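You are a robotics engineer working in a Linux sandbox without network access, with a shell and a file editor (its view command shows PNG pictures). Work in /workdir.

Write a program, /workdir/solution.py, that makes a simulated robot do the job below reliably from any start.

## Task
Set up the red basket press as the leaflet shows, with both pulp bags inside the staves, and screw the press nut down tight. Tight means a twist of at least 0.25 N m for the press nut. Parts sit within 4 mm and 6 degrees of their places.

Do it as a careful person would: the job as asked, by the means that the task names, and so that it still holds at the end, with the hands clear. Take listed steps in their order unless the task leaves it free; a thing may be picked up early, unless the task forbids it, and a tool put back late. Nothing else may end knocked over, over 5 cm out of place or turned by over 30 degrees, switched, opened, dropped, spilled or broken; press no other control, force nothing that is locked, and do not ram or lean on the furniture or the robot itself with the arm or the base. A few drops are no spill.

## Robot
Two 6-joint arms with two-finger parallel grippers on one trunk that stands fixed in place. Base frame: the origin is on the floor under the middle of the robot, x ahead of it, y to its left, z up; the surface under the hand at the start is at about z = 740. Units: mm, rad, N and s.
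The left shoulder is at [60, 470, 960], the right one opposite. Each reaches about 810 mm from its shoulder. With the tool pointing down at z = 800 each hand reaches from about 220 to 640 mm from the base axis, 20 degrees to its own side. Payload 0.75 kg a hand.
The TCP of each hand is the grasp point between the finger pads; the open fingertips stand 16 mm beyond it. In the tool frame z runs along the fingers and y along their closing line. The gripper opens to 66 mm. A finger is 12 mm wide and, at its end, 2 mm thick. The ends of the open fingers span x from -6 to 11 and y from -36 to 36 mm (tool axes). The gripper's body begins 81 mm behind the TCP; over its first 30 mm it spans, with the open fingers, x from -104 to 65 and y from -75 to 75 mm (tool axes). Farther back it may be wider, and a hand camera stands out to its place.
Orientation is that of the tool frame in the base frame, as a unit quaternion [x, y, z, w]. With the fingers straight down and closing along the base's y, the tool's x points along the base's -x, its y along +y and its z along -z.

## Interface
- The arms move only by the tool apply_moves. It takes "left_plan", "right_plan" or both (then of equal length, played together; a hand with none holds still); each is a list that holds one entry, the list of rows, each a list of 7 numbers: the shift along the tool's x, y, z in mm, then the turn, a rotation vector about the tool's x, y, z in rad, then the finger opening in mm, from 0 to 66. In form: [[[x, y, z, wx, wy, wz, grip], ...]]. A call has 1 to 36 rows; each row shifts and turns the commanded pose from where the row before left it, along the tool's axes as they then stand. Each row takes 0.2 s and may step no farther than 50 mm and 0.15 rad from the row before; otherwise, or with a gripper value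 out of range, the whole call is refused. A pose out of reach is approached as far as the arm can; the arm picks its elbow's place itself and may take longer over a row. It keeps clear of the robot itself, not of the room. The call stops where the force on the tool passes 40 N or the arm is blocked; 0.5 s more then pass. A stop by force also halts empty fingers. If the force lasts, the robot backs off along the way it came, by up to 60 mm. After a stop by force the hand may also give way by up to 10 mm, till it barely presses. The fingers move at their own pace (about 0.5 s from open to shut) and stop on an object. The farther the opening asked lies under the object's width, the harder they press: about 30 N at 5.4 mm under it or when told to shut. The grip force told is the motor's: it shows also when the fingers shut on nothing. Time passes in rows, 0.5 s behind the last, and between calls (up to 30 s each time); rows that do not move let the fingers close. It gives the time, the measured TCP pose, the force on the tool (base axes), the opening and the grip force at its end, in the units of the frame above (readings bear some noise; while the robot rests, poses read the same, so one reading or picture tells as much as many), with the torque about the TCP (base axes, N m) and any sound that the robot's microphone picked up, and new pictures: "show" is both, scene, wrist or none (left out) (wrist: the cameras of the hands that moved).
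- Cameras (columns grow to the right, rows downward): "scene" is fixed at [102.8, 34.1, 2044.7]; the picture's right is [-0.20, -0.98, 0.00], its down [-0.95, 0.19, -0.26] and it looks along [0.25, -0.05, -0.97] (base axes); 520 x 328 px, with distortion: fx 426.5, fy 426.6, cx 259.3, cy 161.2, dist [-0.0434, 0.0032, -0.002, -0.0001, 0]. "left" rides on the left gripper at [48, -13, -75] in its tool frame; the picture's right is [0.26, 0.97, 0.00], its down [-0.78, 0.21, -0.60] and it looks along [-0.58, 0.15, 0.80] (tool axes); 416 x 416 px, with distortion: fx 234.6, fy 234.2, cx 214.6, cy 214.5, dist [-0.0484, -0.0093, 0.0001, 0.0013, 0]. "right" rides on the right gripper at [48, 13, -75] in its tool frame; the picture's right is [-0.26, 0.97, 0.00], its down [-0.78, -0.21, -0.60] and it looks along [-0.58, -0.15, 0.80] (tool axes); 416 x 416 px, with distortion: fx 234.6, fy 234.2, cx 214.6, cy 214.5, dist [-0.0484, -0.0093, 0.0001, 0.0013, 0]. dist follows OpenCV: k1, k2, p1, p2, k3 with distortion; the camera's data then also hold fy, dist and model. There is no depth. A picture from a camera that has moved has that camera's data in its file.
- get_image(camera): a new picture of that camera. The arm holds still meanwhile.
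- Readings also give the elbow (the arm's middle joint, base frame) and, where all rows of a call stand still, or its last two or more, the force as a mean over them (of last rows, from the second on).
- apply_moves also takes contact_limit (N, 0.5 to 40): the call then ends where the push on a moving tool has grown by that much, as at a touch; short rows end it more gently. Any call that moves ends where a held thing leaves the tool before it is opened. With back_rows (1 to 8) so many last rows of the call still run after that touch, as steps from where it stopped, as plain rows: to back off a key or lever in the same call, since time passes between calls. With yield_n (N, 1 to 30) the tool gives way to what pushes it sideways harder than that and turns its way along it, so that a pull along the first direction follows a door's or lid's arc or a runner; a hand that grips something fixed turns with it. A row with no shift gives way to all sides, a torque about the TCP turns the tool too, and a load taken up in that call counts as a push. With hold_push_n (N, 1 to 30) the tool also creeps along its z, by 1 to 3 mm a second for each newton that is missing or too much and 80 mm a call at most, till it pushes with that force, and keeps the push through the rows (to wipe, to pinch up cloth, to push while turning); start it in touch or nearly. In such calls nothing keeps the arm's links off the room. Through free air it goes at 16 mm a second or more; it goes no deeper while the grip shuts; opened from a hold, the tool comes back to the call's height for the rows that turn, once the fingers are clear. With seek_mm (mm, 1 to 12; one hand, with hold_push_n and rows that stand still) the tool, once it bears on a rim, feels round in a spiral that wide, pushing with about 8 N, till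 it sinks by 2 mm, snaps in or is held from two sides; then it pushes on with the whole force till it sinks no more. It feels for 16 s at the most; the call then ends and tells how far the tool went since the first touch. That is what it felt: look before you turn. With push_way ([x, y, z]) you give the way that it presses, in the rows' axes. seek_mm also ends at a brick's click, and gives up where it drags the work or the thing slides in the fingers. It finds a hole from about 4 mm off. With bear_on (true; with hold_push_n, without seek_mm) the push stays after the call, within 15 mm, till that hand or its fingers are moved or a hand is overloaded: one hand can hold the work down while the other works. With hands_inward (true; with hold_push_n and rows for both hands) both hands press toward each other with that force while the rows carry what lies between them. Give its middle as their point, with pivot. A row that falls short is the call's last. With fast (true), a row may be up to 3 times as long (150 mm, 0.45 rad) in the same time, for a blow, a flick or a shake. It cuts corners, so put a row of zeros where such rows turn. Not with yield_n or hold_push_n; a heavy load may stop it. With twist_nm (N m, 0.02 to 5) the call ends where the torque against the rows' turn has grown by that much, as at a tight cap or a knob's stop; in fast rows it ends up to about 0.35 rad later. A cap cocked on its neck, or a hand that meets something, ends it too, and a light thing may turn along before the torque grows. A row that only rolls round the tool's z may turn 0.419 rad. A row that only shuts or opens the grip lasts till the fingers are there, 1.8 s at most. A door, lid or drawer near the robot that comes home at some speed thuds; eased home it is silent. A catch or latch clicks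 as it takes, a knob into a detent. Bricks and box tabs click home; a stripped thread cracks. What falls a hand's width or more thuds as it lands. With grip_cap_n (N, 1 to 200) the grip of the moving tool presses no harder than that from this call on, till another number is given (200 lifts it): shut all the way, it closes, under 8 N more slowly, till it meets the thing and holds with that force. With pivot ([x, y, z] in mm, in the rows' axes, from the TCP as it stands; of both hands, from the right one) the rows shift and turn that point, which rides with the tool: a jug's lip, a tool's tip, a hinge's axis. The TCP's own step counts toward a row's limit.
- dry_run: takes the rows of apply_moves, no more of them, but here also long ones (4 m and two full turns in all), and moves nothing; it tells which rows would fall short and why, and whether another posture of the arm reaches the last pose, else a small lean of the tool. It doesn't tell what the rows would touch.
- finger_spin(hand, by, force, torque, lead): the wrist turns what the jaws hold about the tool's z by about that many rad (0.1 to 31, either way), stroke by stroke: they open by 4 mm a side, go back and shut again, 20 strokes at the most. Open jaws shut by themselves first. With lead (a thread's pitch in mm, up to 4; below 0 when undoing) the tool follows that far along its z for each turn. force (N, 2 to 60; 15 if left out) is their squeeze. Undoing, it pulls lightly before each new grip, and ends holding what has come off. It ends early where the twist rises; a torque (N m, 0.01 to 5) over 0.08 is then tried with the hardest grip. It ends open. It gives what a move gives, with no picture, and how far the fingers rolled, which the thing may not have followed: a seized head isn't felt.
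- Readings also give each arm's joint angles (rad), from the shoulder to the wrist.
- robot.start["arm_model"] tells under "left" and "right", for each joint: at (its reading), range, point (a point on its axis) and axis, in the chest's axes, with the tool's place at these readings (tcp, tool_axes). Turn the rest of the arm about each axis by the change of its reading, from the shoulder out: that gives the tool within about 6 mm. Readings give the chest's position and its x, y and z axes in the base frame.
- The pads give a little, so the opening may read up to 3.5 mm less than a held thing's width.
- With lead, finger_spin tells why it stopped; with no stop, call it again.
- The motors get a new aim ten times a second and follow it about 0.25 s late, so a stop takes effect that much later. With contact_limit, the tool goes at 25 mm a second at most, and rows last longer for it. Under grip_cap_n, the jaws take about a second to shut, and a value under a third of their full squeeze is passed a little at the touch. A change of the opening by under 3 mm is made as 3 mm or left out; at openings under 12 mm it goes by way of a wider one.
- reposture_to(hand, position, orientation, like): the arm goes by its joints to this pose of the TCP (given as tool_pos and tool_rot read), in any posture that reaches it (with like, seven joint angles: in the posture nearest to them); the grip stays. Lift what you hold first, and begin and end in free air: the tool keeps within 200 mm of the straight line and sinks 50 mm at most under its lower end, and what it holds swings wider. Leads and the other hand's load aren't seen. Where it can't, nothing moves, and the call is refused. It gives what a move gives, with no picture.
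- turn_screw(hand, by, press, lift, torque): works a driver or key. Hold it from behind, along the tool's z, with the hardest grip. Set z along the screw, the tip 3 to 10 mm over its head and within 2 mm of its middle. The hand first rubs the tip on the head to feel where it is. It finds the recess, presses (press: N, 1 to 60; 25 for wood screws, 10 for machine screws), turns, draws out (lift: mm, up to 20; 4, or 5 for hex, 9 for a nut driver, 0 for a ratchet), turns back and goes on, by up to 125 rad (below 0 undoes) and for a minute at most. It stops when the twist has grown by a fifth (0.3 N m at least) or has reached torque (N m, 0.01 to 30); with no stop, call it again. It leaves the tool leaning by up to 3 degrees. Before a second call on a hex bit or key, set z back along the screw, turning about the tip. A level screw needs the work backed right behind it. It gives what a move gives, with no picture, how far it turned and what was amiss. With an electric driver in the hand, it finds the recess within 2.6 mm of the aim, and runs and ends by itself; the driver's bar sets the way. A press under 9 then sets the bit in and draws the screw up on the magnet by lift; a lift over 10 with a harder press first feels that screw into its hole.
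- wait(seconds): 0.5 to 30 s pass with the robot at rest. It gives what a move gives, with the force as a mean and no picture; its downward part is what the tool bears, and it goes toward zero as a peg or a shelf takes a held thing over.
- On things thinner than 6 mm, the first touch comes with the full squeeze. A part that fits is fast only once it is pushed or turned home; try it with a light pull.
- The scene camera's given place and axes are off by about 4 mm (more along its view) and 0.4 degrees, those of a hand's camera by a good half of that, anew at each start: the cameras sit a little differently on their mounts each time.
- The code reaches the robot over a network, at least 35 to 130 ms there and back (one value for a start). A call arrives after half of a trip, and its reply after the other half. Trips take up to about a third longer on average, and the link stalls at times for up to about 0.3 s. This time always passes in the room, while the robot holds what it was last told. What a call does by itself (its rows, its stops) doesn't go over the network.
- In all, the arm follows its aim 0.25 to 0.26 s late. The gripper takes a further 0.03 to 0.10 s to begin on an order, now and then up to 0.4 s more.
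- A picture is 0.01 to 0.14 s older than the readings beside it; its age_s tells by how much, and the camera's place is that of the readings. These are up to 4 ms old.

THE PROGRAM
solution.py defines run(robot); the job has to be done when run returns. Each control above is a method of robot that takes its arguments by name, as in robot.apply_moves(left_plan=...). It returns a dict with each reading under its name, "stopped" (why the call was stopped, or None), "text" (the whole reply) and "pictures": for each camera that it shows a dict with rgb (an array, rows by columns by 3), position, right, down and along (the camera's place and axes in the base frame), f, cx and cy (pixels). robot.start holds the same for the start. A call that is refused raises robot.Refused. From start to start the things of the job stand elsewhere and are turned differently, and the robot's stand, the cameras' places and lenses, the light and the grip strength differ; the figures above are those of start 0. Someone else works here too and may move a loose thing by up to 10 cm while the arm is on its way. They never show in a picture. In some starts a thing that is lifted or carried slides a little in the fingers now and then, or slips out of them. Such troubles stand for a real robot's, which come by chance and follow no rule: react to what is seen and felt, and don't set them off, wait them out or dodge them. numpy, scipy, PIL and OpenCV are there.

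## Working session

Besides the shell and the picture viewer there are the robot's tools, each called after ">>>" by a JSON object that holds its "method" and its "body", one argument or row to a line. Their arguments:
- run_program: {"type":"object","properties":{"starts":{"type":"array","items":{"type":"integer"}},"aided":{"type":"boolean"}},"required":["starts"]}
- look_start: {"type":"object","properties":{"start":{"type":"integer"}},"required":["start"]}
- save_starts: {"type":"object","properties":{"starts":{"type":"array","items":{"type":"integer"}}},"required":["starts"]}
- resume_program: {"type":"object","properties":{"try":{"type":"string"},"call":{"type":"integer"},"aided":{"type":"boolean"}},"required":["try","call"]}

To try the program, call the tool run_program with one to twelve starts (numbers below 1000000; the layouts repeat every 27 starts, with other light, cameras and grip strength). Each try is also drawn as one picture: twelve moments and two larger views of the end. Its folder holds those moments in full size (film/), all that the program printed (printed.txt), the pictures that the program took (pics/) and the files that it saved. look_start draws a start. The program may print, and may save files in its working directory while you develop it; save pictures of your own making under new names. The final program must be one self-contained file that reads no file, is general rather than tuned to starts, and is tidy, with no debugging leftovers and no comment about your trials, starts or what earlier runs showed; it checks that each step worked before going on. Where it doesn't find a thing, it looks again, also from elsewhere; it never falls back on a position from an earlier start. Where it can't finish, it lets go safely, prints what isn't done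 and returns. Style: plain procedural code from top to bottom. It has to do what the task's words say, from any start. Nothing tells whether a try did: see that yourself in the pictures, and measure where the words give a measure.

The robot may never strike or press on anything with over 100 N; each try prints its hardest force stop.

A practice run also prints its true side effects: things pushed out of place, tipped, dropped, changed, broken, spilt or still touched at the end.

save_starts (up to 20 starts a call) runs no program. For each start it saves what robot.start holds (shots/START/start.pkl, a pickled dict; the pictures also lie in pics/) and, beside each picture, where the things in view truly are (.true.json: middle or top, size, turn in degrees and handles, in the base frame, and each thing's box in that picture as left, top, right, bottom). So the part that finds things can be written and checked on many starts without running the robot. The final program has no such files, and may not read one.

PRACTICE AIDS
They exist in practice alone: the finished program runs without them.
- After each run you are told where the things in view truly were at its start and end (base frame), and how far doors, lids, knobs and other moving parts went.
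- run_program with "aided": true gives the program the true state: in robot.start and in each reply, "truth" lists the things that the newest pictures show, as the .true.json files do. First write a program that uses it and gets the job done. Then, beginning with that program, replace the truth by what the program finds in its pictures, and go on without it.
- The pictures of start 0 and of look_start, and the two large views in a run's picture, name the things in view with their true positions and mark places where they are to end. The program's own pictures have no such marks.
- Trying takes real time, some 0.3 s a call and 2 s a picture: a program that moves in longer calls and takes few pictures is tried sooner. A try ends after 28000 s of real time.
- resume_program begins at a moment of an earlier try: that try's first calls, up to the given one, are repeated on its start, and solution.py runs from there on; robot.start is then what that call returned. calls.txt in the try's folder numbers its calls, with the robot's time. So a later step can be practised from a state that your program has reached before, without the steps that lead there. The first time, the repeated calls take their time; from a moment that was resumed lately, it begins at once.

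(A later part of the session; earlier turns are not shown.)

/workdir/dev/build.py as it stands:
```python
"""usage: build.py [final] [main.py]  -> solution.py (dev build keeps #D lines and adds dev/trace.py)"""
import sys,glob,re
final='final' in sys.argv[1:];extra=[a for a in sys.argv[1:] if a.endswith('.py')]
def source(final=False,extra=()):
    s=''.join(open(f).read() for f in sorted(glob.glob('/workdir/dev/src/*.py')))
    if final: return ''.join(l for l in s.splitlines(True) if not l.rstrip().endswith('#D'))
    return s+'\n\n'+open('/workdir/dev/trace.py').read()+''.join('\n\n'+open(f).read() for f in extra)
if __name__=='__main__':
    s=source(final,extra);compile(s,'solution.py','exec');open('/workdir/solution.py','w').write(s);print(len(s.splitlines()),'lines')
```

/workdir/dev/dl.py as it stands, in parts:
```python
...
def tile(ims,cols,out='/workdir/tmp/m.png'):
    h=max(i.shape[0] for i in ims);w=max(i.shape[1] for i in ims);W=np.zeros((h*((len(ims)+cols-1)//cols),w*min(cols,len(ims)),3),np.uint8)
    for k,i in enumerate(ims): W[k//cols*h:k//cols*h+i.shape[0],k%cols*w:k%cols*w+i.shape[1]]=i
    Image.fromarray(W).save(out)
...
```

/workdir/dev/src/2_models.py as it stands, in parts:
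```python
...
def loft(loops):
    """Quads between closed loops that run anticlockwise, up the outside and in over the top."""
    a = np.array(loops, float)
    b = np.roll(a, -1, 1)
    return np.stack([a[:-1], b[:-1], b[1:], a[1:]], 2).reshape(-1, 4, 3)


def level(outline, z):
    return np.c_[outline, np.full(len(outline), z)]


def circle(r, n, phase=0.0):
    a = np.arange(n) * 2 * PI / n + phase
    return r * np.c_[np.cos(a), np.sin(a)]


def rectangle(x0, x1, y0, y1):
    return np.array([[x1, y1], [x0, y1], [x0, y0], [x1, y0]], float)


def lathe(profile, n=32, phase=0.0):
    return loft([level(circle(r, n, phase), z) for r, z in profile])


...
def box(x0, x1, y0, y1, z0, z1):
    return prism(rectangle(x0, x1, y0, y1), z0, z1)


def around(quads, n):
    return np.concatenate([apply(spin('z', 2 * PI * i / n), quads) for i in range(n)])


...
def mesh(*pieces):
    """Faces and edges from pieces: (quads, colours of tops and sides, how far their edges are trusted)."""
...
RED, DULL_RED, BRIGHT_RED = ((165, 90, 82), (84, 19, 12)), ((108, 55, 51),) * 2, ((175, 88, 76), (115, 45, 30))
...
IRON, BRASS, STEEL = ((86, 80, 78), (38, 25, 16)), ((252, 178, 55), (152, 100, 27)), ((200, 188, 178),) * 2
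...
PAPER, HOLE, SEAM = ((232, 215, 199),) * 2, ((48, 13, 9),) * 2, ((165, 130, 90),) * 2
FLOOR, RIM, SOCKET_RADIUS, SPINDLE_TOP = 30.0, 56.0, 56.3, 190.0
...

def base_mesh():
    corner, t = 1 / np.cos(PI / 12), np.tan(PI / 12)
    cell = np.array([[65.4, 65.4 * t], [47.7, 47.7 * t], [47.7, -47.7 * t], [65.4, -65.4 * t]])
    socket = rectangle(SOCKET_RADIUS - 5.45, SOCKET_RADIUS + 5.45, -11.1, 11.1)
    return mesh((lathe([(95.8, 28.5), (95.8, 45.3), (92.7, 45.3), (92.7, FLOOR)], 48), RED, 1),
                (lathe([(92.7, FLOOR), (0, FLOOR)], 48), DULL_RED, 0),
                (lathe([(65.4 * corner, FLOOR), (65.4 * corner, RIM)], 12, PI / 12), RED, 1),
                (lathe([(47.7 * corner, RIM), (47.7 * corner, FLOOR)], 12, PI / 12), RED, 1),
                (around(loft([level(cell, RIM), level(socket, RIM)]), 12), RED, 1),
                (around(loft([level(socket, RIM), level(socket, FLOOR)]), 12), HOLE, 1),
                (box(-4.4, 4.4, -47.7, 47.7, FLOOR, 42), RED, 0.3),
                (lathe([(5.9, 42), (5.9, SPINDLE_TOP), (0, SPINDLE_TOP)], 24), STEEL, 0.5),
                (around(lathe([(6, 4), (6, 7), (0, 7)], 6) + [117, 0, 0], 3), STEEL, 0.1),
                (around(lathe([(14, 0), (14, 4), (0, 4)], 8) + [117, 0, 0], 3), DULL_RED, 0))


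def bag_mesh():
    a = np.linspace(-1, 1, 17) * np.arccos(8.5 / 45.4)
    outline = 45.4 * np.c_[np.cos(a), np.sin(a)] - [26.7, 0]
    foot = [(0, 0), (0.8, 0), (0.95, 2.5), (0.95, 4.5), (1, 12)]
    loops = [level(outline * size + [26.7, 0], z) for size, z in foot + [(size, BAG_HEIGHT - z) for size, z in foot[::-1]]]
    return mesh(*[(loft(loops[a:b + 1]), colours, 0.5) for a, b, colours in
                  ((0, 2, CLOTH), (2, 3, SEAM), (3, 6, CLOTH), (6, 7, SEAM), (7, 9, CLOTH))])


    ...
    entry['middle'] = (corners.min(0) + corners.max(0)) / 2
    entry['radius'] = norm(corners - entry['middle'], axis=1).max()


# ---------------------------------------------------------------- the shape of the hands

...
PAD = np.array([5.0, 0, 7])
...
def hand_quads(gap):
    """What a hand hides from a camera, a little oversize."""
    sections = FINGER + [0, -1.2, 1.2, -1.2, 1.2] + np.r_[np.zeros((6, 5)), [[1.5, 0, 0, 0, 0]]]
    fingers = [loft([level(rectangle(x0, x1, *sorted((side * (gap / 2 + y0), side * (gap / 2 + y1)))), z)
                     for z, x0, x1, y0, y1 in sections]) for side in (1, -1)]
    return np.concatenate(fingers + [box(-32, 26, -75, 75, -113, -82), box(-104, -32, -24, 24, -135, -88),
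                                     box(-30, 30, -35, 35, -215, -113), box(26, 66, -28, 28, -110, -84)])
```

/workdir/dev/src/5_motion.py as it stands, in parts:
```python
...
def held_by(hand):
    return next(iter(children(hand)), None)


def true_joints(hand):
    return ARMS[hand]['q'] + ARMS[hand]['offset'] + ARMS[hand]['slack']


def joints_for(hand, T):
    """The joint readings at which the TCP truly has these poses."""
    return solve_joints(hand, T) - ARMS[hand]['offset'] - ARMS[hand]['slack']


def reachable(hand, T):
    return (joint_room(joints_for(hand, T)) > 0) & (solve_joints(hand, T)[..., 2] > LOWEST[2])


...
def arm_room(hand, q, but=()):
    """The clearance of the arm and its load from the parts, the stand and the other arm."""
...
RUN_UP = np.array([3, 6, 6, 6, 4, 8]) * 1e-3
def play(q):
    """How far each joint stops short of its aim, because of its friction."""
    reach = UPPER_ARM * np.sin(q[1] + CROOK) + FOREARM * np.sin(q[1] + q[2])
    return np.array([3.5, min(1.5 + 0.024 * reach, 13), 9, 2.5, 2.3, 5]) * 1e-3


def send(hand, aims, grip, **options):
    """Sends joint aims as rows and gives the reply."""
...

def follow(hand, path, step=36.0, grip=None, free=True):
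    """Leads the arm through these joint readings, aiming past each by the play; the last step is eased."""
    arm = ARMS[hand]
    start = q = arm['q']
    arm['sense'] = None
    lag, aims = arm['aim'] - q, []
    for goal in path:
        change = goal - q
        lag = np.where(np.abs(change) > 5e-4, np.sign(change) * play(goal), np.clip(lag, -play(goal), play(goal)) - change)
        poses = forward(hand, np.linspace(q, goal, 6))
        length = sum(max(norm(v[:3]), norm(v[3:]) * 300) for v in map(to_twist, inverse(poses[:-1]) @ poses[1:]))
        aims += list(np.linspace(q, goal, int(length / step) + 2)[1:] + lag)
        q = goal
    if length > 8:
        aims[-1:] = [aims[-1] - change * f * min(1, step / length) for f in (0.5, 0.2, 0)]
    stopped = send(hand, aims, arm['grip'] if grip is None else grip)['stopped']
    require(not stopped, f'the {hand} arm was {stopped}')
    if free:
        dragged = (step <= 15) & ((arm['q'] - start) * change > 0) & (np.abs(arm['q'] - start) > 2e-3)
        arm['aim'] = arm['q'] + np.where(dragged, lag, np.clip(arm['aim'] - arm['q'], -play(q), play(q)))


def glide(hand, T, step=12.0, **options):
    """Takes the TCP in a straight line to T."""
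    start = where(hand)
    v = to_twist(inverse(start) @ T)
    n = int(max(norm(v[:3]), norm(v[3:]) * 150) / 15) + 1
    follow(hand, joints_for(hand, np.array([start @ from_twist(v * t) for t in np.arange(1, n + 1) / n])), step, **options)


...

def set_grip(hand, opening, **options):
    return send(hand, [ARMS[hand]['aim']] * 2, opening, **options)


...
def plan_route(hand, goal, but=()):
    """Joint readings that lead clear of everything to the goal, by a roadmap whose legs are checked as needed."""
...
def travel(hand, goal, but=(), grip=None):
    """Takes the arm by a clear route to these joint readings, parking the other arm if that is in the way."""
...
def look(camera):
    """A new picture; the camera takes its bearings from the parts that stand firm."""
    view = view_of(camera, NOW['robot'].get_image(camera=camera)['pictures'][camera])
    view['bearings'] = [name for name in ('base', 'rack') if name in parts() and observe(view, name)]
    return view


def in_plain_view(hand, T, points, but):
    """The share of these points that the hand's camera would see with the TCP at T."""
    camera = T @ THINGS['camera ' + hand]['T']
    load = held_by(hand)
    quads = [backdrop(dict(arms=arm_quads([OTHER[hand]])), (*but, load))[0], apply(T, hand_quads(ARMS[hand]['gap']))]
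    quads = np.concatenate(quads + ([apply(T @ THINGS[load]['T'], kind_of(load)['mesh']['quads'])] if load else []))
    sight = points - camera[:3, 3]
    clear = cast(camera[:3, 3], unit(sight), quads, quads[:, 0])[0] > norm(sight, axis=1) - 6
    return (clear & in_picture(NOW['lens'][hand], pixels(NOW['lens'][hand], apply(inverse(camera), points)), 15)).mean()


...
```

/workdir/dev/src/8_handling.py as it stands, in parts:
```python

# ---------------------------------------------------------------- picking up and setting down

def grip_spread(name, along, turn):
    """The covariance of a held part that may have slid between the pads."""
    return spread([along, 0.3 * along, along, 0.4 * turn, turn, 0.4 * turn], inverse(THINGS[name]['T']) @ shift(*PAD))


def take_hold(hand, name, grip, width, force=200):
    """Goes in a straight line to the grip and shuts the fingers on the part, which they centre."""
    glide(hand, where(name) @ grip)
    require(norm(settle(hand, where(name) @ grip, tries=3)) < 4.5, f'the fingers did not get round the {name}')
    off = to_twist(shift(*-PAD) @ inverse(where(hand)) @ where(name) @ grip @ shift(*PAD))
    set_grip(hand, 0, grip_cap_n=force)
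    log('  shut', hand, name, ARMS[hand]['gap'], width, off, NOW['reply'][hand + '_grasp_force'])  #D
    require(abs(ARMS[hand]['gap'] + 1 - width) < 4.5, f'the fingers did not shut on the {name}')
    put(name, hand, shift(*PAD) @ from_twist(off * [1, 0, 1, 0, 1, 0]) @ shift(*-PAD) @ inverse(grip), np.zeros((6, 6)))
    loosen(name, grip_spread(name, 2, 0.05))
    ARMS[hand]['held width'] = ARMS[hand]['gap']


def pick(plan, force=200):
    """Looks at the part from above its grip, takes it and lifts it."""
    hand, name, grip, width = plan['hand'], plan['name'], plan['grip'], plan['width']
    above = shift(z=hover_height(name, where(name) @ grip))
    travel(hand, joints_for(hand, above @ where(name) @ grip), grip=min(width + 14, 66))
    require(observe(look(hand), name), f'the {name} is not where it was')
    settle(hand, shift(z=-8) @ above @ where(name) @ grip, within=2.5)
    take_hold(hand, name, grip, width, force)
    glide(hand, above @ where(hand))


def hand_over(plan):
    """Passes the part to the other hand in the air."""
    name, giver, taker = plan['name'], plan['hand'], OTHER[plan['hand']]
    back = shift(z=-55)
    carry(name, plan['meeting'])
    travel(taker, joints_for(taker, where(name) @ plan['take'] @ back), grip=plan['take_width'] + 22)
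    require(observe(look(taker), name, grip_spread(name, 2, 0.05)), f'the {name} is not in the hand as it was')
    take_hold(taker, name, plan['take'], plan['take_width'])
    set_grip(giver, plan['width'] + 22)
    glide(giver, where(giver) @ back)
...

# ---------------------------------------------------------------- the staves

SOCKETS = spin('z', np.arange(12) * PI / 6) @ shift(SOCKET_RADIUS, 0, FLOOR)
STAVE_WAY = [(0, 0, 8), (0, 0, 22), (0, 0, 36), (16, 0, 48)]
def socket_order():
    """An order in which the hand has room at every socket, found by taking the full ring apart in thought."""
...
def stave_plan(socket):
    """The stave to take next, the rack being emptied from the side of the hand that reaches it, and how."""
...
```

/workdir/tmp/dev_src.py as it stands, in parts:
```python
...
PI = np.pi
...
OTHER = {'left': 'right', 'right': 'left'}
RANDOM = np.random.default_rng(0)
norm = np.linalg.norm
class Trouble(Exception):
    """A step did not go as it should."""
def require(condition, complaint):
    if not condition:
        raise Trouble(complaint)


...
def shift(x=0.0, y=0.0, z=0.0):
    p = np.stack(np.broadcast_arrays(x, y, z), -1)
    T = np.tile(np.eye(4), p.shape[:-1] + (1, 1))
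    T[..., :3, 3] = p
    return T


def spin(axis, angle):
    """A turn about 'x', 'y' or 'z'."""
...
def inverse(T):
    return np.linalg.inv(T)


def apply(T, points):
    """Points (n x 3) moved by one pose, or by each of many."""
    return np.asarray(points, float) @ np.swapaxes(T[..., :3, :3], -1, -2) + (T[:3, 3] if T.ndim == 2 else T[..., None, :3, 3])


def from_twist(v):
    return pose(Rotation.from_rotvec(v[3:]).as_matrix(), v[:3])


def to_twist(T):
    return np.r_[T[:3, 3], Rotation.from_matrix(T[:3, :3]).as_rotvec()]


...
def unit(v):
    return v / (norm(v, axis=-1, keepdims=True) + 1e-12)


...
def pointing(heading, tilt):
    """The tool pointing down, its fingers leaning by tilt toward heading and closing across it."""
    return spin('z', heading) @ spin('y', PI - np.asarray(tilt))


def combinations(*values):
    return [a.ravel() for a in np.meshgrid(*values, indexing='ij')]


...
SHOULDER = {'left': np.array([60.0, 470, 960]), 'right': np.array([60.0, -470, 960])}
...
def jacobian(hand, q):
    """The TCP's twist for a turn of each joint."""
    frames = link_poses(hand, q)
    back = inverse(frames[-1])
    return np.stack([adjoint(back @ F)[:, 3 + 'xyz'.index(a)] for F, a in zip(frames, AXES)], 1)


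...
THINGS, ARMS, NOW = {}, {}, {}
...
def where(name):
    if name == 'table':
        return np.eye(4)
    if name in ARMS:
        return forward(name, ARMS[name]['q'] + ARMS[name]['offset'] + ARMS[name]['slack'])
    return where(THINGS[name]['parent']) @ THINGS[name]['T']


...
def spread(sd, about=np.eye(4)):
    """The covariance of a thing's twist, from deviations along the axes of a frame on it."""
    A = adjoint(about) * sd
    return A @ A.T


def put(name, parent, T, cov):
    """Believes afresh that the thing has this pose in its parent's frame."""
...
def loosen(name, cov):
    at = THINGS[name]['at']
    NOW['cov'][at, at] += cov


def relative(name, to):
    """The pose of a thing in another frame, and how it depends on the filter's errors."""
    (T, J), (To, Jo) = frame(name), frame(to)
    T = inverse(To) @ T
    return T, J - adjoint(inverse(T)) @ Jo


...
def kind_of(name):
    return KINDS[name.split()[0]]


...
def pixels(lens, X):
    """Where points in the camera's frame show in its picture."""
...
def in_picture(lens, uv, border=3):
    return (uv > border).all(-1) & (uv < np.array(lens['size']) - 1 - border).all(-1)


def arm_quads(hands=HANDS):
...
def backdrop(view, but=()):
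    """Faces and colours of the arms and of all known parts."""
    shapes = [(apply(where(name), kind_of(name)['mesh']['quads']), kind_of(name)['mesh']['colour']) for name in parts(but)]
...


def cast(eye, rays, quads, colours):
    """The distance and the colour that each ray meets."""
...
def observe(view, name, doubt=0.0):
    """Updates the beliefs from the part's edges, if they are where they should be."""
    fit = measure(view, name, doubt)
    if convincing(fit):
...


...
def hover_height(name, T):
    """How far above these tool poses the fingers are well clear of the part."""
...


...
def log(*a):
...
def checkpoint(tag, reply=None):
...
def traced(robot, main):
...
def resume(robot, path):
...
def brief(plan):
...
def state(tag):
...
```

```bash
cd /workdir; export OMP_NUM_THREADS=1 OPENBLAS_NUM_THREADS=1; python - <<'E'
p='dev/src/2_models.py'; s=open(p).read()
a=s.index("def base_mesh");b=s.index("def bag_mesh")
s=s[:a]+'''def base_mesh():
    corner, t = 1 / np.cos(PI / 12), np.tan(PI / 12)
    cell = np.array([[65.6, 65.6 * t], [47.8, 47.8 * t], [47.8, -47.8 * t], [65.6, -65.6 * t]])
    socket = rectangle(SOCKET_RADIUS - 5.45, SOCKET_RADIUS + 5.45, -11, 11)
    return mesh((lathe([(96.2, 28.5), (96.2, 46)], 48), RED, 0.15), (lathe([(96.2, 46), (92.7, 46)], 48), RED, 0.6),
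                (lathe([(92.7, 46), (92.7, 23.5)], 48), RED, 0.15), (lathe([(92.7, 23.5), (0, 23.5)], 48), DULL_RED, 0),
                (lathe([(65.6 * corner, 23.5), (65.6 * corner, RIM)], 12, PI / 12), RED, 0.15),
                (lathe([(47.8 * corner, RIM), (47.8 * corner, 23.5)], 12, PI / 12), RED, 0),
                (around(loft([level(cell, RIM), level(socket, RIM)]), 12), RED, 1),
                (around(loft([level(socket, RIM), level(socket, FLOOR)]), 12), HOLE, 0),
                (box(-4.4, 4.4, -47.8, 47.8, FLOOR, 42), RED, 0),
                (lathe([(5.7, 42), (5.7, SPINDLE_TOP), (0, SPINDLE_TOP)], 24), STEEL, 0.3),
                (around(lathe([(6, 4), (6, 7), (0, 7)], 6) + [117, 0, 0], 3), STEEL, 0.1),
                (around(lathe([(14, 0), (14, 4), (0, 4)], 8) + [117, 0, 0], 3), DULL_RED, 0))


'''+s[b:]
open(p,'w').write(s)

p='dev/src/5_motion.py'; s=open(p).read()
a=s.index("def glide");b=s.index("def set_grip")
s=s[:a]+'''def straight_way(hand, T, step):
    """Joint readings, about this far apart, that take the TCP in a straight line to T."""
    start = where(hand)
    v = to_twist(inverse(start) @ T)
    n = int(max(norm(v[:3]), norm(v[3:]) * 150) / step) + 1
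    return joints_for(hand, np.array([start @ from_twist(v * t) for t in np.arange(1, n + 1) / n]))


def glide(hand, T, step=12.0):
    follow(hand, straight_way(hand, T, 15), step)


def miss_of(hand, T, point=PAD):
    return apply(T, point) - apply(where(hand), point)


def settle(hand, T, point=PAD, within=1.5, tries=3):
    """Puts a point of the tool frame where the pose T has it. The hand comes from just above, every joint from the
    same side each time, so that the miss repeats and can be taken off the aim."""
    arm = ARMS[hand]
    path = joints_for(hand, shift(z=np.linspace(8, 0, 4)) @ T)
    lag = arm['aim'] - arm['q']
    if arm['sense'] is None:
        arm['sense'] = np.where(path[-1] >= path[-2], 1, -1)
        lag = arm['sense'] * play(path[-1])
    back = path[0] - arm['sense'] * (2 * play(path[0]) + np.maximum(RUN_UP - arm['sense'] * (path[-1] - path[0]), 0))
    for attempt in range(tries):
        move(hand, np.r_[[back, back], path, path[-1:]] + lag)
        log('   settle', hand, attempt, miss_of(hand, T, point))  #D
        if norm(miss_of(hand, T, point) * [1, 1, 0.4]) < within and norm(to_twist(inverse(T) @ where(hand))[3:]) < 0.02:
            break
        lag = lag + (1.0 if attempt == 0 else 0.7) * (path[-1] - arm['q'])


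def descend(hand, T, step=3.0):
    """Carries the descent on to T, the joints lagging as they do now."""
    path = straight_way(hand, T, step)
    move(hand, np.r_[path, path[-1:]] + ARMS[hand]['aim'] - ARMS[hand]['q'])


def stir(hand, point, radius):
    """Circles a point of the tool frame, using only the joints that have little friction."""
    J = jacobian(hand, true_joints(hand))
    J = where(hand)[:3, :3] @ (J[:3] + np.cross(J[3:].T, point).T)
    ease = np.array([0.3, 0, 0, 1, 1, 1])
    turns = (J * ease).T @ inverse((J * ease) @ J.T + 60 ** 2 * np.eye(3))
    move(hand, ARMS[hand]['aim'] + level(np.r_[np.tile(circle(radius, 6), (2, 1)), np.zeros((2, 2))], 0) @ turns.T)


'''+s[b:]
s=s.replace('''def follow(hand, path, step=36.0, grip=None, free=True):''','''def move(hand, aims, grip=None):
    stopped = send(hand, aims, ARMS[hand]['grip'] if grip is None else grip)['stopped']
    require(not stopped, f'the {hand} arm was stopped ({stopped})')


def follow(hand, path, step=36.0, grip=None):''')
a=s.index("    stopped = send(hand, aims, arm['grip'] if grip is None");b=s.index("def straight_way")
s=s[:a]+'''    move(hand, aims, grip)
    dragged = (step <= 15) & ((arm['q'] - start) * change > 0) & (np.abs(arm['q'] - start) > 2e-3)
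    arm['aim'] = arm['q'] + np.where(dragged, lag, np.clip(arm['aim'] - arm['q'], -play(q), play(q)))


'''+s[b:]
a=s.index("def in_plain_view")
s=s[:a]+'''def in_plain_view(hand, T, points, scenery):
    """The share of these points that the hand's camera would see with the TCP at T."""
    camera, load = T @ THINGS['camera ' + hand]['T'], held_by(hand)
    quads = np.concatenate([scenery, apply(T, hand_quads(ARMS[hand]['gap']))]
                           + ([apply(T @ THINGS[load]['T'], kind_of(load)['mesh']['quads'])] if load else []))
    sight = points - camera[:3, 3]
    clear = cast(camera[:3, 3], unit(sight), quads, quads[:, 0])[0] > norm(sight, axis=1) - 6
    return (clear & in_picture(NOW['lens'][hand], pixels(NOW['lens'][hand], apply(inverse(camera), points)), 15)).mean()


def viewpoints(hand, points, distance, wish, but, doubt):
    """Joints from which the hand's camera sees the points, the best first: near the wished (heading, tilt, roll) or
    else near by, and across the direction in which their place is most in doubt."""
    target, n = points.mean(0), 2500
    angles = RANDOM.uniform([-1.4, -0.35, -1.2], [1.4, 1.15, 1.2], (n, 3))
    ahead = np.arctan2(*(target - SHOULDER[hand])[1::-1])
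    R = pointing(ahead + angles[:, 0], angles[:, 1]) @ spin('z', angles[:, 2])
    far = distance * RANDOM.uniform(0.85, 1.7, n)
    rays = unit(np.c_[RANDOM.uniform(-0.2, 0.2, n), RANDOM.uniform(-0.55, -0.1, n), np.ones(n)]) * far[:, None]
    T = shift(*(target - np.einsum('nij,nj->ni', R[:, :3, :3], apply(THINGS['camera ' + hand]['T'], rays))).T) @ R
    q = joints_for(hand, T)
    cost = 4 * (far / distance - 1) + (np.abs(q - ARMS[hand]['q']) @ [2, 1, 1, 0.5, 0.7, 0.3] if wish is None else 3 * norm(angles - wish, axis=1))
    if doubt is not None:
        sight = unit(target - (T @ THINGS['camera ' + hand]['T'])[:, :3, 3])
        left = inverse(inverse(doubt) + (np.eye(3) - sight[:, :, None] * sight[:, None]) / (far[:, None, None] / 500) ** 2)
        cost += 15 * np.sqrt(left[:, 0, 0] + left[:, 1, 1])
    order = np.flatnonzero(reachable(hand, T))
    order = order[np.argsort(cost[order])][:300]
    scenery, best = backdrop(dict(arms=arm_quads([OTHER[hand]])), (*but, held_by(hand)))[0], []
    for k in order[arm_room(hand, q[order]) > 26][:60] if len(order) else ():
        if cost[k] < min(best, default=(np.inf,))[0] or len(best) < 3:
            best.append((cost[k] + 15 * (1 - in_plain_view(hand, T[k], points, scenery)), k))
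    return [q[k] for _, k in sorted(best)[:3]]


def look_at(hand, points, distance, wish=None, but=(), doubt=None):
    """Brings the hand's camera to bear on the points and takes a picture; None if there is no way to such a place."""
    for q in viewpoints(hand, np.array(points, float), distance, wish, but, doubt):
        route = plan_route(hand, q)
        if route:
            follow(hand, route)
            return look(hand)
    return None
'''
open(p,'w').write(s)

p='dev/src/8_handling.py'; s=open(p).read()
b=s.index("# ---------------------------------------------------------------- the staves")
s='''

# ---------------------------------------------------------------- picking up and setting down

AIMS = [(0, 0), (0, -1), (0, 1), (0, 0), (1, -2), (-1, 2), (-2, -1), (2, 1)]


def grip_spread(name, along, turn):
    """The covariance of a held part that may have slid between the pads."""
    return spread([along, 0.3 * along, along, 0.4 * turn, turn, 0.4 * turn], inverse(THINGS[name]['T']) @ shift(*PAD))


def take_hold(hand, name, grip, width, force=200):
    """Shuts the fingers on the part, which they centre."""
    if norm(miss_of(hand, where(name) @ grip)) > 2:
        settle(hand, where(name) @ grip, tries=2)
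    off = to_twist(shift(*-PAD) @ inverse(where(hand)) @ where(name) @ grip @ shift(*PAD))
    require(norm(off[:3]) < 5, f'the fingers did not get round the {name}')
    set_grip(hand, 0, grip_cap_n=force)
    log('  shut', hand, name, ARMS[hand]['gap'], width, off, NOW['reply'][hand + '_grasp_force'])  #D
    require(abs(ARMS[hand]['gap'] + 1 - width) < 4.5, f'the fingers did not shut on the {name}')
    put(name, hand, shift(*PAD) @ from_twist(off * [1, 0, 1, 0, 1, 0]) @ shift(*-PAD) @ inverse(grip), np.zeros((6, 6)))
    loosen(name, grip_spread(name, 1.5, 0.03))
    ARMS[hand]['held width'] = ARMS[hand]['gap']


def pick(plan, force=200):
    """Looks at the part from above its grip, takes it and lifts it."""
    hand, name, grip, width = plan['hand'], plan['name'], plan['grip'], plan['width']
    above = shift(z=hover_height(name, where(name) @ grip))
    travel(hand, joints_for(hand, above @ where(name) @ grip), grip=min(width + 14, 66))
    require(observe(look(hand), name), f'the {name} is not where it was')
    settle(hand, shift(z=-8) @ above @ where(name) @ grip, within=2)
    descend(hand, where(name) @ grip, 7)
    take_hold(hand, name, grip, width, force)
    glide(hand, above @ where(hand))


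def hand_over(plan):
    """Passes the part to the other hand in the air."""
    name, giver, taker = plan['name'], plan['hand'], OTHER[plan['hand']]
    back = shift(z=-55)
    carry(name, plan['meeting'])
    travel(taker, joints_for(taker, where(name) @ plan['take'] @ back), grip=plan['take_width'] + 22)
    require(observe(look(taker), name, grip_spread(name, 2, 0.05)), f'the {name} is not in the hand as it was')
    glide(taker, where(name) @ plan['take'])
    take_hold(taker, name, plan['take'], plan['take_width'])
    set_grip(giver, plan['width'] + 22)
    glide(giver, where(giver) @ back)


def tool_pose_for(name, T):
    """Where the hand has to be for the part that it holds to be at T."""
    return T @ inverse(THINGS[name]['T'])


def carry(name, T):
    hand = THINGS[name]['parent']
    travel(hand, joints_for(hand, tool_pose_for(name, T)))


def poise(name, T, within, tries):
    """Settles a held part so that its foot is where the pose T has it."""
    settle(THINGS[name]['parent'], tool_pose_for(name, T), THINGS[name]['T'][:3, 3], within, tries)


def doubt_of(name):
    """The covariance of a part's foot beside the base."""
    H = where(name)[:3, :3] @ relative(name, 'base')[1][:3]
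    return H @ NOW['cov'] @ H.T


def sight(name, enough, doubt):
    """Looks at a held part over the base, with the other hand's camera too, till its place is known well enough."""
    hand = THINGS[name]['parent']
    loosen(name, doubt)
    seen = observe(look(hand), name)
    for _ in range(2):
        state('sighted')  #D
        if seen and np.sqrt(np.trace(doubt_of(name)[:2, :2])) < enough:
            break
        view = look_at(OTHER[hand], apply(where(name), kind_of(name)['marks']), 150, but=[name], doubt=doubt_of(name))
        seen = (view is not None and observe(view, name)) or seen
    require(seen, f'the {name} is not in the hand as it was')


def feel_in(name, seat, mouth, turn):
    """Lowers a held part into or onto something whose mouth lies this far above the seat. It touches lightly and
    stirs; if it does not go in, it is lifted, looked at and aimed a little differently."""
    hand = THINGS[name]['parent']

    def height():
        return (inverse(seat) @ where(name))[2, 3] - mouth

    poise(name, seat @ shift(z=mouth + 10) @ turn, 2.5, 1)
    for x, y in AIMS:
        poise(name, seat @ shift(z=mouth + 6) @ turn, 2, 2)
        before = where('base')
        sight(name, 0.75, grip_spread(name, 0.8, 0.025))
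        seat = where('base') @ inverse(before) @ seat
        poise(name, seat @ shift(x, y, mouth + 3) @ turn, 0.55, 4)
        state('poised')  #D
        for push in range(4):
            start = height()
            descend(hand, shift(z=-3.5 if push else -5 - start) @ where(hand))
            state('pushed')  #D
            if height() > -4.5 and push < 2:
                stir(hand, THINGS[name]['T'][:3, 3], 3 + push)
                state('stirred')  #D
            if height() < -8:
                return
            if push and start - height() < 1.2:
                break
        glide(hand, shift(z=12 - height()) @ where(hand))
    raise Trouble(f'the {name} would not go in')


def let_go(name, parent, slack=6):
    hand = THINGS[name]['parent']
    put(name, parent, inverse(where(parent)) @ where(name), spread([2, 2, 2, 0.03, 0.03, 0.05]))
    set_grip(hand, ARMS[hand]['held width'] + slack + 2)


'''+s[b:]+'''

def set_stave(k):
    plan = stave_plan(k)
    brief(plan)  #D
    name = plan['name']
    NOW.update(job=(k, name, plan['turn']))  #D
    pick(plan)
    if 'take' in plan:
        hand_over(plan)
    hand = THINGS[name]['parent']
    carry(name, where('base') @ SOCKETS[k] @ shift(*STAVE_WAY[-1]) @ plan['turn'])
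    require(observe(look(hand), name, grip_spread(name, 1, 0.02)), f'the {name} is not in the hand as it was')
    glide(hand, tool_pose_for(name, where('base') @ SOCKETS[k] @ shift(z=42) @ plan['turn']))
    feel_in(name, where('base') @ SOCKETS[k], RIM - FLOOR, plan['turn'])
    descend(hand, shift(z=7 - (inverse(where('base') @ SOCKETS[k]) @ where(name))[2, 3]) @ where(hand))
    state('down')  #D
    let_go(name, 'base')
    put(name, 'base', SOCKETS[k] @ plan['turn'], spread([0.4, 0.4, 3, 0.02, 0.02, 0.02]))
    glide(hand, shift(z=hover_height(name, where(hand)) + 5) @ where(hand))
    observe(look(hand), name)
    state('seated')  #D
'''
open(p,'w').write(s)
p='dev/src/2_models.py'; s=open(p).read()
s=s.replace('''    entry['radius'] = norm(corners - entry['middle'], axis=1).max()
''','''    entry['radius'] = norm(corners - entry['middle'], axis=1).max()
    low, high = corners.min(0), corners.max(0)
    entry['marks'] = np.c_[tuple(combinations(*np.c_[low, high][:2] * 0.7, [0, 6, min(high[2], 45)]))]
''')
open(p,'w').write(s)
E
cat > dev/m4.py <<'E'
def main(robot):
    resume(robot, '013_start1/ck/bags0069.gz')
    NOW['order'] = socket_order()
    for k in NOW['order']:
        set_stave(k); checkpoint('stave%d_' % k)
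def run(robot): traced(robot, main)
E
python dev/build.py dev/m4.py
cat > dev/lg.sh <<'E'
#!/bin/bash
# lg.sh RUN [pattern] : short log
grep -v "move#.*gap [0-9.]*  $" /workdir/runs/$1*/log.txt | grep -E "${2:-.}" | sed 's/  */ /g; s/\[ /[/g; s/ \]/]/g' | cut -c1-${W:-150}
E
chmod +x dev/lg.sh
```

```text
1619 lines
```

>>> {"method": "resume_program", "body": {
  "try": "runs/013_start1",
  "call": 69
}}

```text
start 1: the program ran to its end; ended at 223 s after 38 calls; force stops 0; side effects: none; picture: runs/020_start1/film.png
truly, at the start (base frame, mm): oak stave middle [329.0, 205.0, 803.0], turned -94.0 degrees; oak stave middle [325.0, 155.0, 803.0], turned -94.0 degrees; oak stave middle [321.0, 105.0, 803.0], turned -94.0 degrees; oak stave middle [395.0, 200.0, 803.0], turned -94.0 degrees; oak stave middle [391.0, 150.0, 803.0], turned -94.0 degrees; oak stave middle [387.0, 100.0, 803.0], turned -94.0 degrees; oak stave middle [460.0, 195.0, 803.0], turned -94.0 degrees; oak stave middle [456.0, 145.0, 803.0], turned -94.0 degrees; oak stave middle [453.0, 95.0, 803.0], turned -94.0 degrees; oak stave middle [526.0, 190.0, 803.0], turned -94.0 degrees; oak stave middle [522.0, 140.0, 803.0], turned -94.0 degrees; oak stave middle [518.0, 90.0, 803.0], turned -94.0 degrees; pulp bag middle [352.0, -37.0, 775.0], turned 169.0 degrees; pulp bag middle [397.0, -171.0, 775.0], turned -94.0 degrees; iron hoop middle [511.0, -324.0, 751.0], turned -97.0 degrees; pressing plate middle [361.0, -298.0, 765.0], turned 69.0 degrees
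truly, at the end (base frame, mm): oak stave middle [329.0, 205.0, 803.0], turned -94.0 degrees; oak stave middle [325.0, 155.0, 803.0], turned -94.0 degrees; oak stave middle [321.0, 105.0, 803.0], turned -94.0 degrees; oak stave middle [576.0, -100.0, 825.0], turned -90.0 degrees; oak stave middle [391.0, 150.0, 803.0], turned -94.0 degrees; oak stave middle [387.0, 100.0, 803.0], turned -94.0 degrees; oak stave middle [460.0, 195.0, 803.0], turned -94.0 degrees; oak stave middle [457.0, 145.0, 803.0], turned -94.0 degrees; oak stave middle [453.0, 95.0, 803.0], turned -94.0 degrees; oak stave middle [526.0, 190.0, 803.0], turned -94.0 degrees; oak stave middle [522.0, 140.0, 803.0], turned -94.0 degrees; oak stave middle [518.0, 90.0, 803.0], turned -94.0 degrees; pulp bag middle [494.0, -101.0, 805.0], turned 89.0 degrees; pulp bag middle [547.0, -97.0, 805.0], turned -88.0 degrees; iron hoop middle [511.0, -324.0, 751.0], turned -97.0 degrees; pressing plate middle [361.0, -298.0, 765.0], turned 69.0 degrees
ck (most recent call last):
  File "solution.py", line 1596, in traced
    try: main(tap)
         ~~~~^^^^^
  File "solution.py", line 1618, in main
    set_stave(k); checkpoint('stave%d_' % k)
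    ~~~~~~~~~^^^
  File "solution.py", line 1535, in set_stave
    pick(plan)
    ~~~~^^^^^^
  File "solution.py", line 1400, in pick
    require(observe(look(hand), name), f'the {name} is not where it was')
    ~~~~~~~^^^^^^^^^^^^^^^^^^^^^^^^^^^^^^^^^^^^^^^^^^^^^^^^^^^^^^^^^^^^^^
  File "solution.py", line 30, in require
    raise Trouble(complaint)
<run_path>.Trouble: the stave 2 is not where it was
```

```bash
cd /workdir; dev/lg.sh 020 "PLAN|==|END|Trouble|Error|NO$|STOP|CHECK" | sed -E 's/(== (poised|pushed|stirred|down) .*) sd.*/\1/'
```

```text
PLAN stave 5 left cost 4.6 t75 d55 10.0 t60 d15 10.0 [375.78 79.09 905.84]
 fit right base n=18 sh=0.02 m=0.77 s=0.5 [-0.43 -0.44 -0.22 -0.01 -0.01 0.09] sw -0.01 NO
== sighted [-0.6 0.5 30.4 0. 0.1 0.2] sd [0.56 2.68 0.49 1.39 0.31 0.81]
== sighted [-1.2 -1.1 30.3 -0.5 0.3 0.2] sd [0.27 0.6 0.29 0.41 0.15 0.66]
== poised [-0. 0.9 28.2 0.4 -0.2 0.1]
== pushed [1. 2.4 25.8 0.7 -0.3 -0.]
== stirred [0.1 0.8 19.7 0.2 -0.2 0.1]
== pushed [-0.2 0.9 17.7 0.2 -0.1 0.]
== down [0.5 1.5 9.2 0.3 -0.3 -0.1]
== seated [-0.1 0. -0.5 -0.8 -0.1 0.5] sd [0.36 0.4 0.76 0.56 0.27 0.79]
CHECKPOINT stave0_ 105
PLAN stave 2 left cost 4.5 t65 d15 10.0
 fit left stave 2 n=45 sh=0.12 m=0.51 s=0.4 [0.15 -0.03 -0.01 0.06 0.03 -0.06] sw -0.09 NO
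 raise Trouble(complaint)
<run_path>.Trouble: the stave 2 is not where it was
END calls 107 real 96 cpu 20
CHECKPOINT end 107
```

```bash
cd /workdir; python dev/ov.py 020 -s 1.6 -c 3 105 107 71; dev/lg.sh 020 | tail -22 | head -8
```

```text
 picture #107 ['left']
 fit left base n=46 sh=0.07 m=0.58 s=0.8 [-1.42 0.07 -1.33 0.11 0.07 -0.11] sw 0.00 
 fit left rack n=116 sh=0.13 m=0.69 s=1.8 [0.18 -0.32 0.32 0.03 -0.06 -0.13] sw -0.13 
 fit left stave 2 n=45 sh=0.12 m=0.51 s=0.4 [0.15 -0.03 -0.01 0.06 0.03 -0.06] sw -0.09 NO
Traceback (most recent call last):
 File "solution.py", line 1596, in traced
 try: main(tap)
 ~~~~^^^^^
```

View /workdir/tmp/m.png

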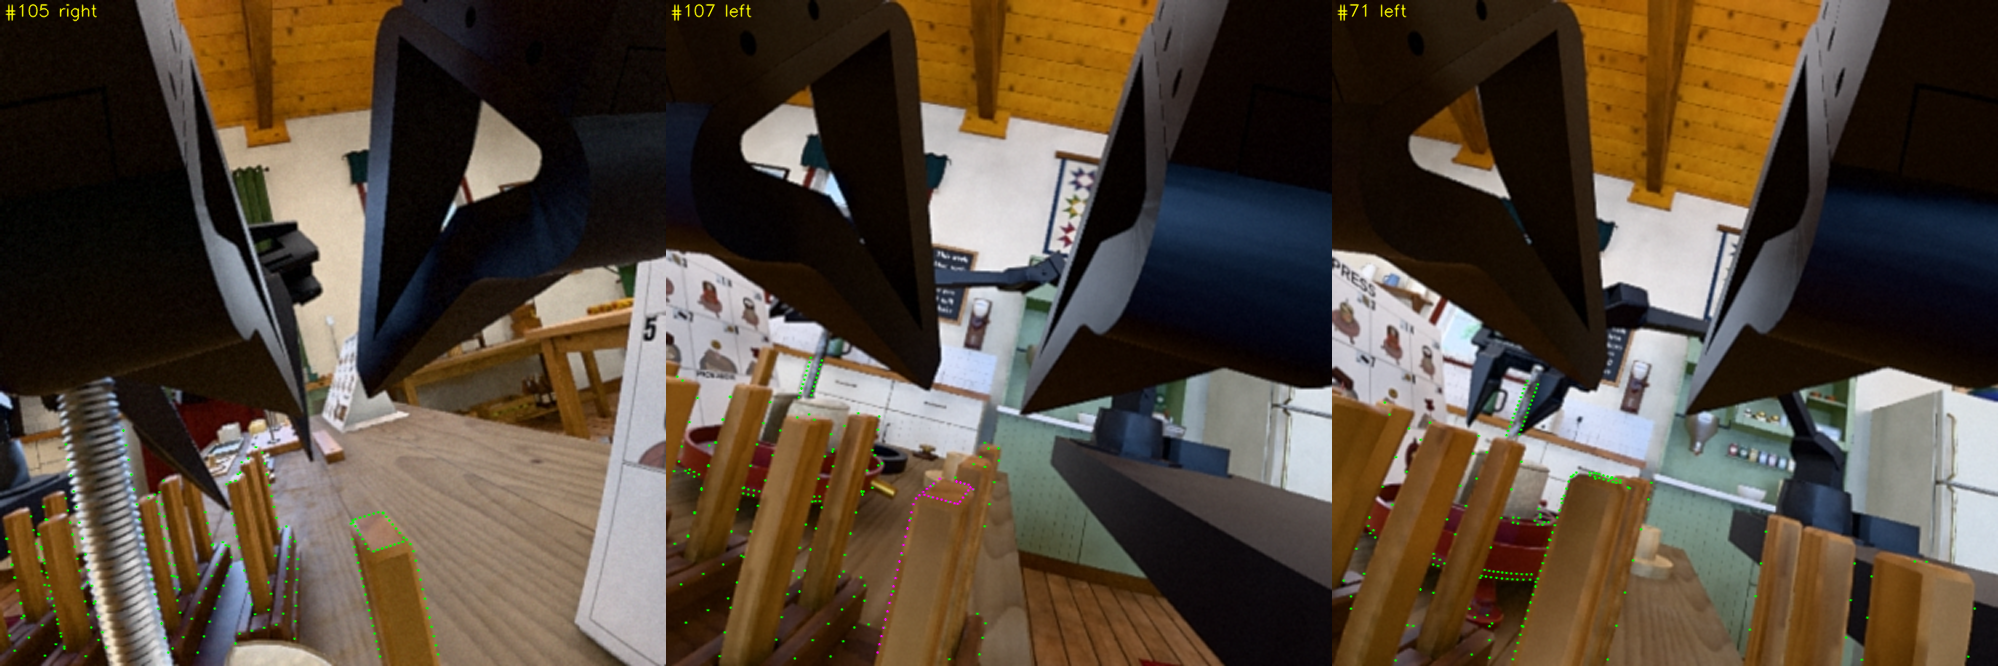

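```bash
cd /workdir; python - <<'E'
p='dev/src/8_handling.py'; s=open(p).read()
s=s.replace('''    require(observe(look(hand), name), f'the {name} is not where it was')
''','''    view = look(hand)
    require(observe(view, name) or THINGS[name]['parent'] in view['bearings'], f'the {name} is not where it was')
''')
open(p,'w').write(s)
E
cat > dev/m4.py <<'E'
def main(robot):
    resume(robot, '020_start1/ck/stave0_0105.gz')
    for k in NOW['order'][1:]:
        set_stave(k); checkpoint('stave%d_' % k)
def run(robot): traced(robot, main)
E
python dev/build.py dev/m4.py
```

```text
1619 lines
```

>>> {"method": "resume_program", "body": {
  "try": "runs/020_start1",
  "call": 105
}}

```text
start 1: the program ran to its end; ended at 471 s after 118 calls; force stops 0; side effects: bp stave1 is still touched; picture: runs/021_start1/film.png
truly, at the start (base frame, mm): oak stave middle [329.0, 205.0, 803.0], turned -94.0 degrees; oak stave middle [325.0, 155.0, 803.0], turned -94.0 degrees; oak stave middle [321.0, 105.0, 803.0], turned -94.0 degrees; oak stave middle [395.0, 200.0, 803.0], turned -94.0 degrees; oak stave middle [391.0, 150.0, 803.0], turned -94.0 degrees; oak stave middle [387.0, 100.0, 803.0], turned -94.0 degrees; oak stave middle [460.0, 195.0, 803.0], turned -94.0 degrees; oak stave middle [456.0, 145.0, 803.0], turned -94.0 degrees; oak stave middle [453.0, 95.0, 803.0], turned -94.0 degrees; oak stave middle [526.0, 190.0, 803.0], turned -94.0 degrees; oak stave middle [522.0, 140.0, 803.0], turned -94.0 degrees; oak stave middle [518.0, 90.0, 803.0], turned -94.0 degrees; pulp bag middle [352.0, -37.0, 775.0], turned 169.0 degrees; pulp bag middle [397.0, -171.0, 775.0], turned -94.0 degrees; iron hoop middle [511.0, -324.0, 751.0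], turned -97.0 degrees; pressing plate middle [361.0, -298.0, 765.0], turned 69.0 degrees
truly, at the end (base frame, mm): oak stave middle [569.0, -72.0, 825.0], turned -60.0 degrees; oak stave middle [325.0, 157.0, 841.0], turned -94.0 degrees; oak stave middle [321.0, 105.0, 803.0], turned -94.0 degrees; oak stave middle [576.0, -100.0, 825.0], turned -90.0 degrees; oak stave middle [391.0, 150.0, 803.0], turned -94.0 degrees; oak stave middle [387.0, 100.0, 803.0], turned -94.0 degrees; oak stave middle [548.0, -51.0, 825.0], turned -30.0 degrees; oak stave middle [457.0, 145.0, 803.0], turned -94.0 degrees; oak stave middle [453.0, 95.0, 803.0], turned -94.0 degrees; oak stave middle [520.0, -44.0, 825.0], turned -180.0 degrees; oak stave middle [522.0, 140.0, 803.0], turned -94.0 degrees; oak stave middle [519.0, 90.0, 803.0], turned -94.0 degrees; pulp bag middle [494.0, -101.0, 805.0], turned 89.0 degrees; pulp bag middle [547.0, -97.0, 805.0], turned -88.0 degrees; iron hoop middle [511.0, -324.0, 751.0], turned -97.0 degrees; pressing plate middle [361.0, -298.0, 765.0], turned 69.0 degrees
   carry(name, where('base') @ SOCKETS[k] @ shift(*STAVE_WAY[-1]) @ plan['turn'])
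    ~~~~~^^^^^^^^^^^^^^^^^^^^^^^^^^^^^^^^^^^^^^^^^^^^^^^^^^^^^^^^^^^^^^^^^^^^^^^^^
  File "solution.py", line 1428, in carry
    travel(hand, joints_for(hand, tool_pose_for(name, T)))
    ~~~~~~^^^^^^^^^^^^^^^^^^^^^^^^^^^^^^^^^^^^^^^^^^^^^^^^
  File "solution.py", line 1105, in travel
    require(route, f'the {hand} arm has no clear way')
    ~~~~~~~^^^^^^^^^^^^^^^^^^^^^^^^^^^^^^^^^^^^^^^^^^^
  File "solution.py", line 30, in require
    raise Trouble(complaint)
<run_path>.Trouble: the right arm has no clear way
```

```bash
cd /workdir; dev/lg.sh 021 "PLAN|==|END|Trouble|Error|stave.*NO$|STOP|CHECK" | sed -E 's/(== (poised|pushed|stirred|down) .*) sd.*/\1/'
```

```text
PLAN stave 2 left cost 4.5 t65 d15 10.0
== sighted [0.7 0.5 30.2 0. -0.1 0.4] sd [1.47 3.42 1.26 1.87 0.51 0.9]
== sighted [1.9 -0.2 28.8 -0.7 -0.3 0.8] sd [0.84 0.52 0.9 0.36 0.32 0.77]
 fit right stave 2 n=9 sh=0.03 m=0.70 s=0.1 [-0.31 -0.04 0.21 -0.01 0.06 -0.07] sw -0.02 NO
== poised [-1. 0. 28.8 0.1 -0.1 0.1]
== pushed [-0.1 -1.1 25.5 -0.3 -0.1 0.3]
== stirred [1.3 -0.1 20.5 -0.2 -0.4 0.3]
== pushed [1.1 -0.6 19.1 -0.3 -0.1 0.4]
== pushed [1. -0.2 14.5 -0.2 -0. 0.5]
== down [0.5 0. 4.4 0. 0.2 0.4]
== seated [0. -0. -0. 0.6 0.4 -0.1] sd [0.39 0.4 1.22 0.59 0.41 0.88]
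CHECKPOINT stave1_ 136
PLAN stave 8 left cost 2.1 t55 d15 10.0
== sighted [0.9 0.7 30.1 0.2 -0.1 -0.] sd [0.87 3.31 0.68 1.79 0.47 0.93]
== sighted [0.9 0.7 30.1 0.2 -0.1 -0.] sd [0.87 3.31 0.68 1.79 0.47 0.93]
== poised [-1.3 -0.7 29.5 -0.1 -0.1 -0.2]
== pushed [-1.8 -2.3 26. -0.7 -0. -0.4]
== stirred [-1.6 -2.8 25.4 -0.5 0.5 -0.3]
== pushed [-1.1 -3.9 25.3 -0.9 0.3 -0.4]
== stirred [-1.9 -4.3 25. -0.9 0.8 -0.4]
== sighted [-0.2 -1. 32.9 -0. -0.3 0.1] sd [0.96 3.87 0.68 2.15 0.55 0.99]
== sighted [-0.2 -1. 32.9 -0. -0.3 0.1] sd [0.96 3.87 0.68 2.15 0.55 0.99]
== poised [0.3 -1.3 28.1 0.2 0.1 0.2]
== pushed [-0.1 -2.8 25.5 -0.4 0.2 0.2]
== stirred [1. -2.8 25.2 -0.1 0.6 0.1]
== pushed [1.4 -3.4 25.2 -0.3 0.4 -0.1]
== stirred [0.7 -5.2 24.9 -0.8 0.7 -0.]
== sighted [0.4 0.6 36.8 0.3 -0.1 -0.1] sd [1.04 4.34 0.71 2.45 0.6 1.03]
== sighted [1.3 -0.9 35.5 -0.5 -0.5 -0.1] sd [0.55 0.52 0.64 0.54 0.27 0.91]
== poised [-1.2 1.2 28.3 0.1 -0. -0.1]
== pushed [-0.1 -0. 22.6 0. 0.1 0.1]
== stirred [-0.3 2. 18. 0.3 0.4 0.3]
== down [0.1 0.4 10.2 0. 0.2 0.4]
 fit left stave 8 n=39 sh=0.13 m=0.58 s=0.2 [-0.32 -0.07 -0.26 0.36 -0.11 0.13] sw -0.02 NO
== seated [0. -0. 0. -0. -0. -0.] sd [0.4 0.4 3. 1.15 1.15 1.15]
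CHECKPOINT stave2_ 181
PLAN stave 11 left cost 3.7 t75 d55 10.0 t40 d15 10.0 [376.32 53.09 909.36]
== sighted [-0.4 -1.9 32.1 -0.5 -0. -0.3] sd [0.39 1.6 0.59 0.65 0.2 0.71]
== sighted [-0.5 -0.3 32.3 -0.7 0.2 -0.1] sd [0.3 0.27 0.32 0.21 0.17 0.68]
== poised [0.1 -0.5 29.7 -0.5 -0.2 -0.1]
== pushed [0.1 -0.5 19.1 -0.4 0.1 -0.1]
== pushed [0. -0.2 16.9 -0.3 0. 0.1]
== down [0. 0. 7.4 -0.2 0. -0.3]
== seated [0.1 -0. -1.5 0.8 -0.3 0.6] sd [0.31 0.39 0.96 0.52 0.24 0.83]
CHECKPOINT stave3_ 214
PLAN stave 1 right cost 1.3 t40 d15 10.0
 raise Trouble(complaint)
<run_path>.Trouble: the right arm has no clear way
END calls 223 real 255 cpu 29
CHECKPOINT end 223
```

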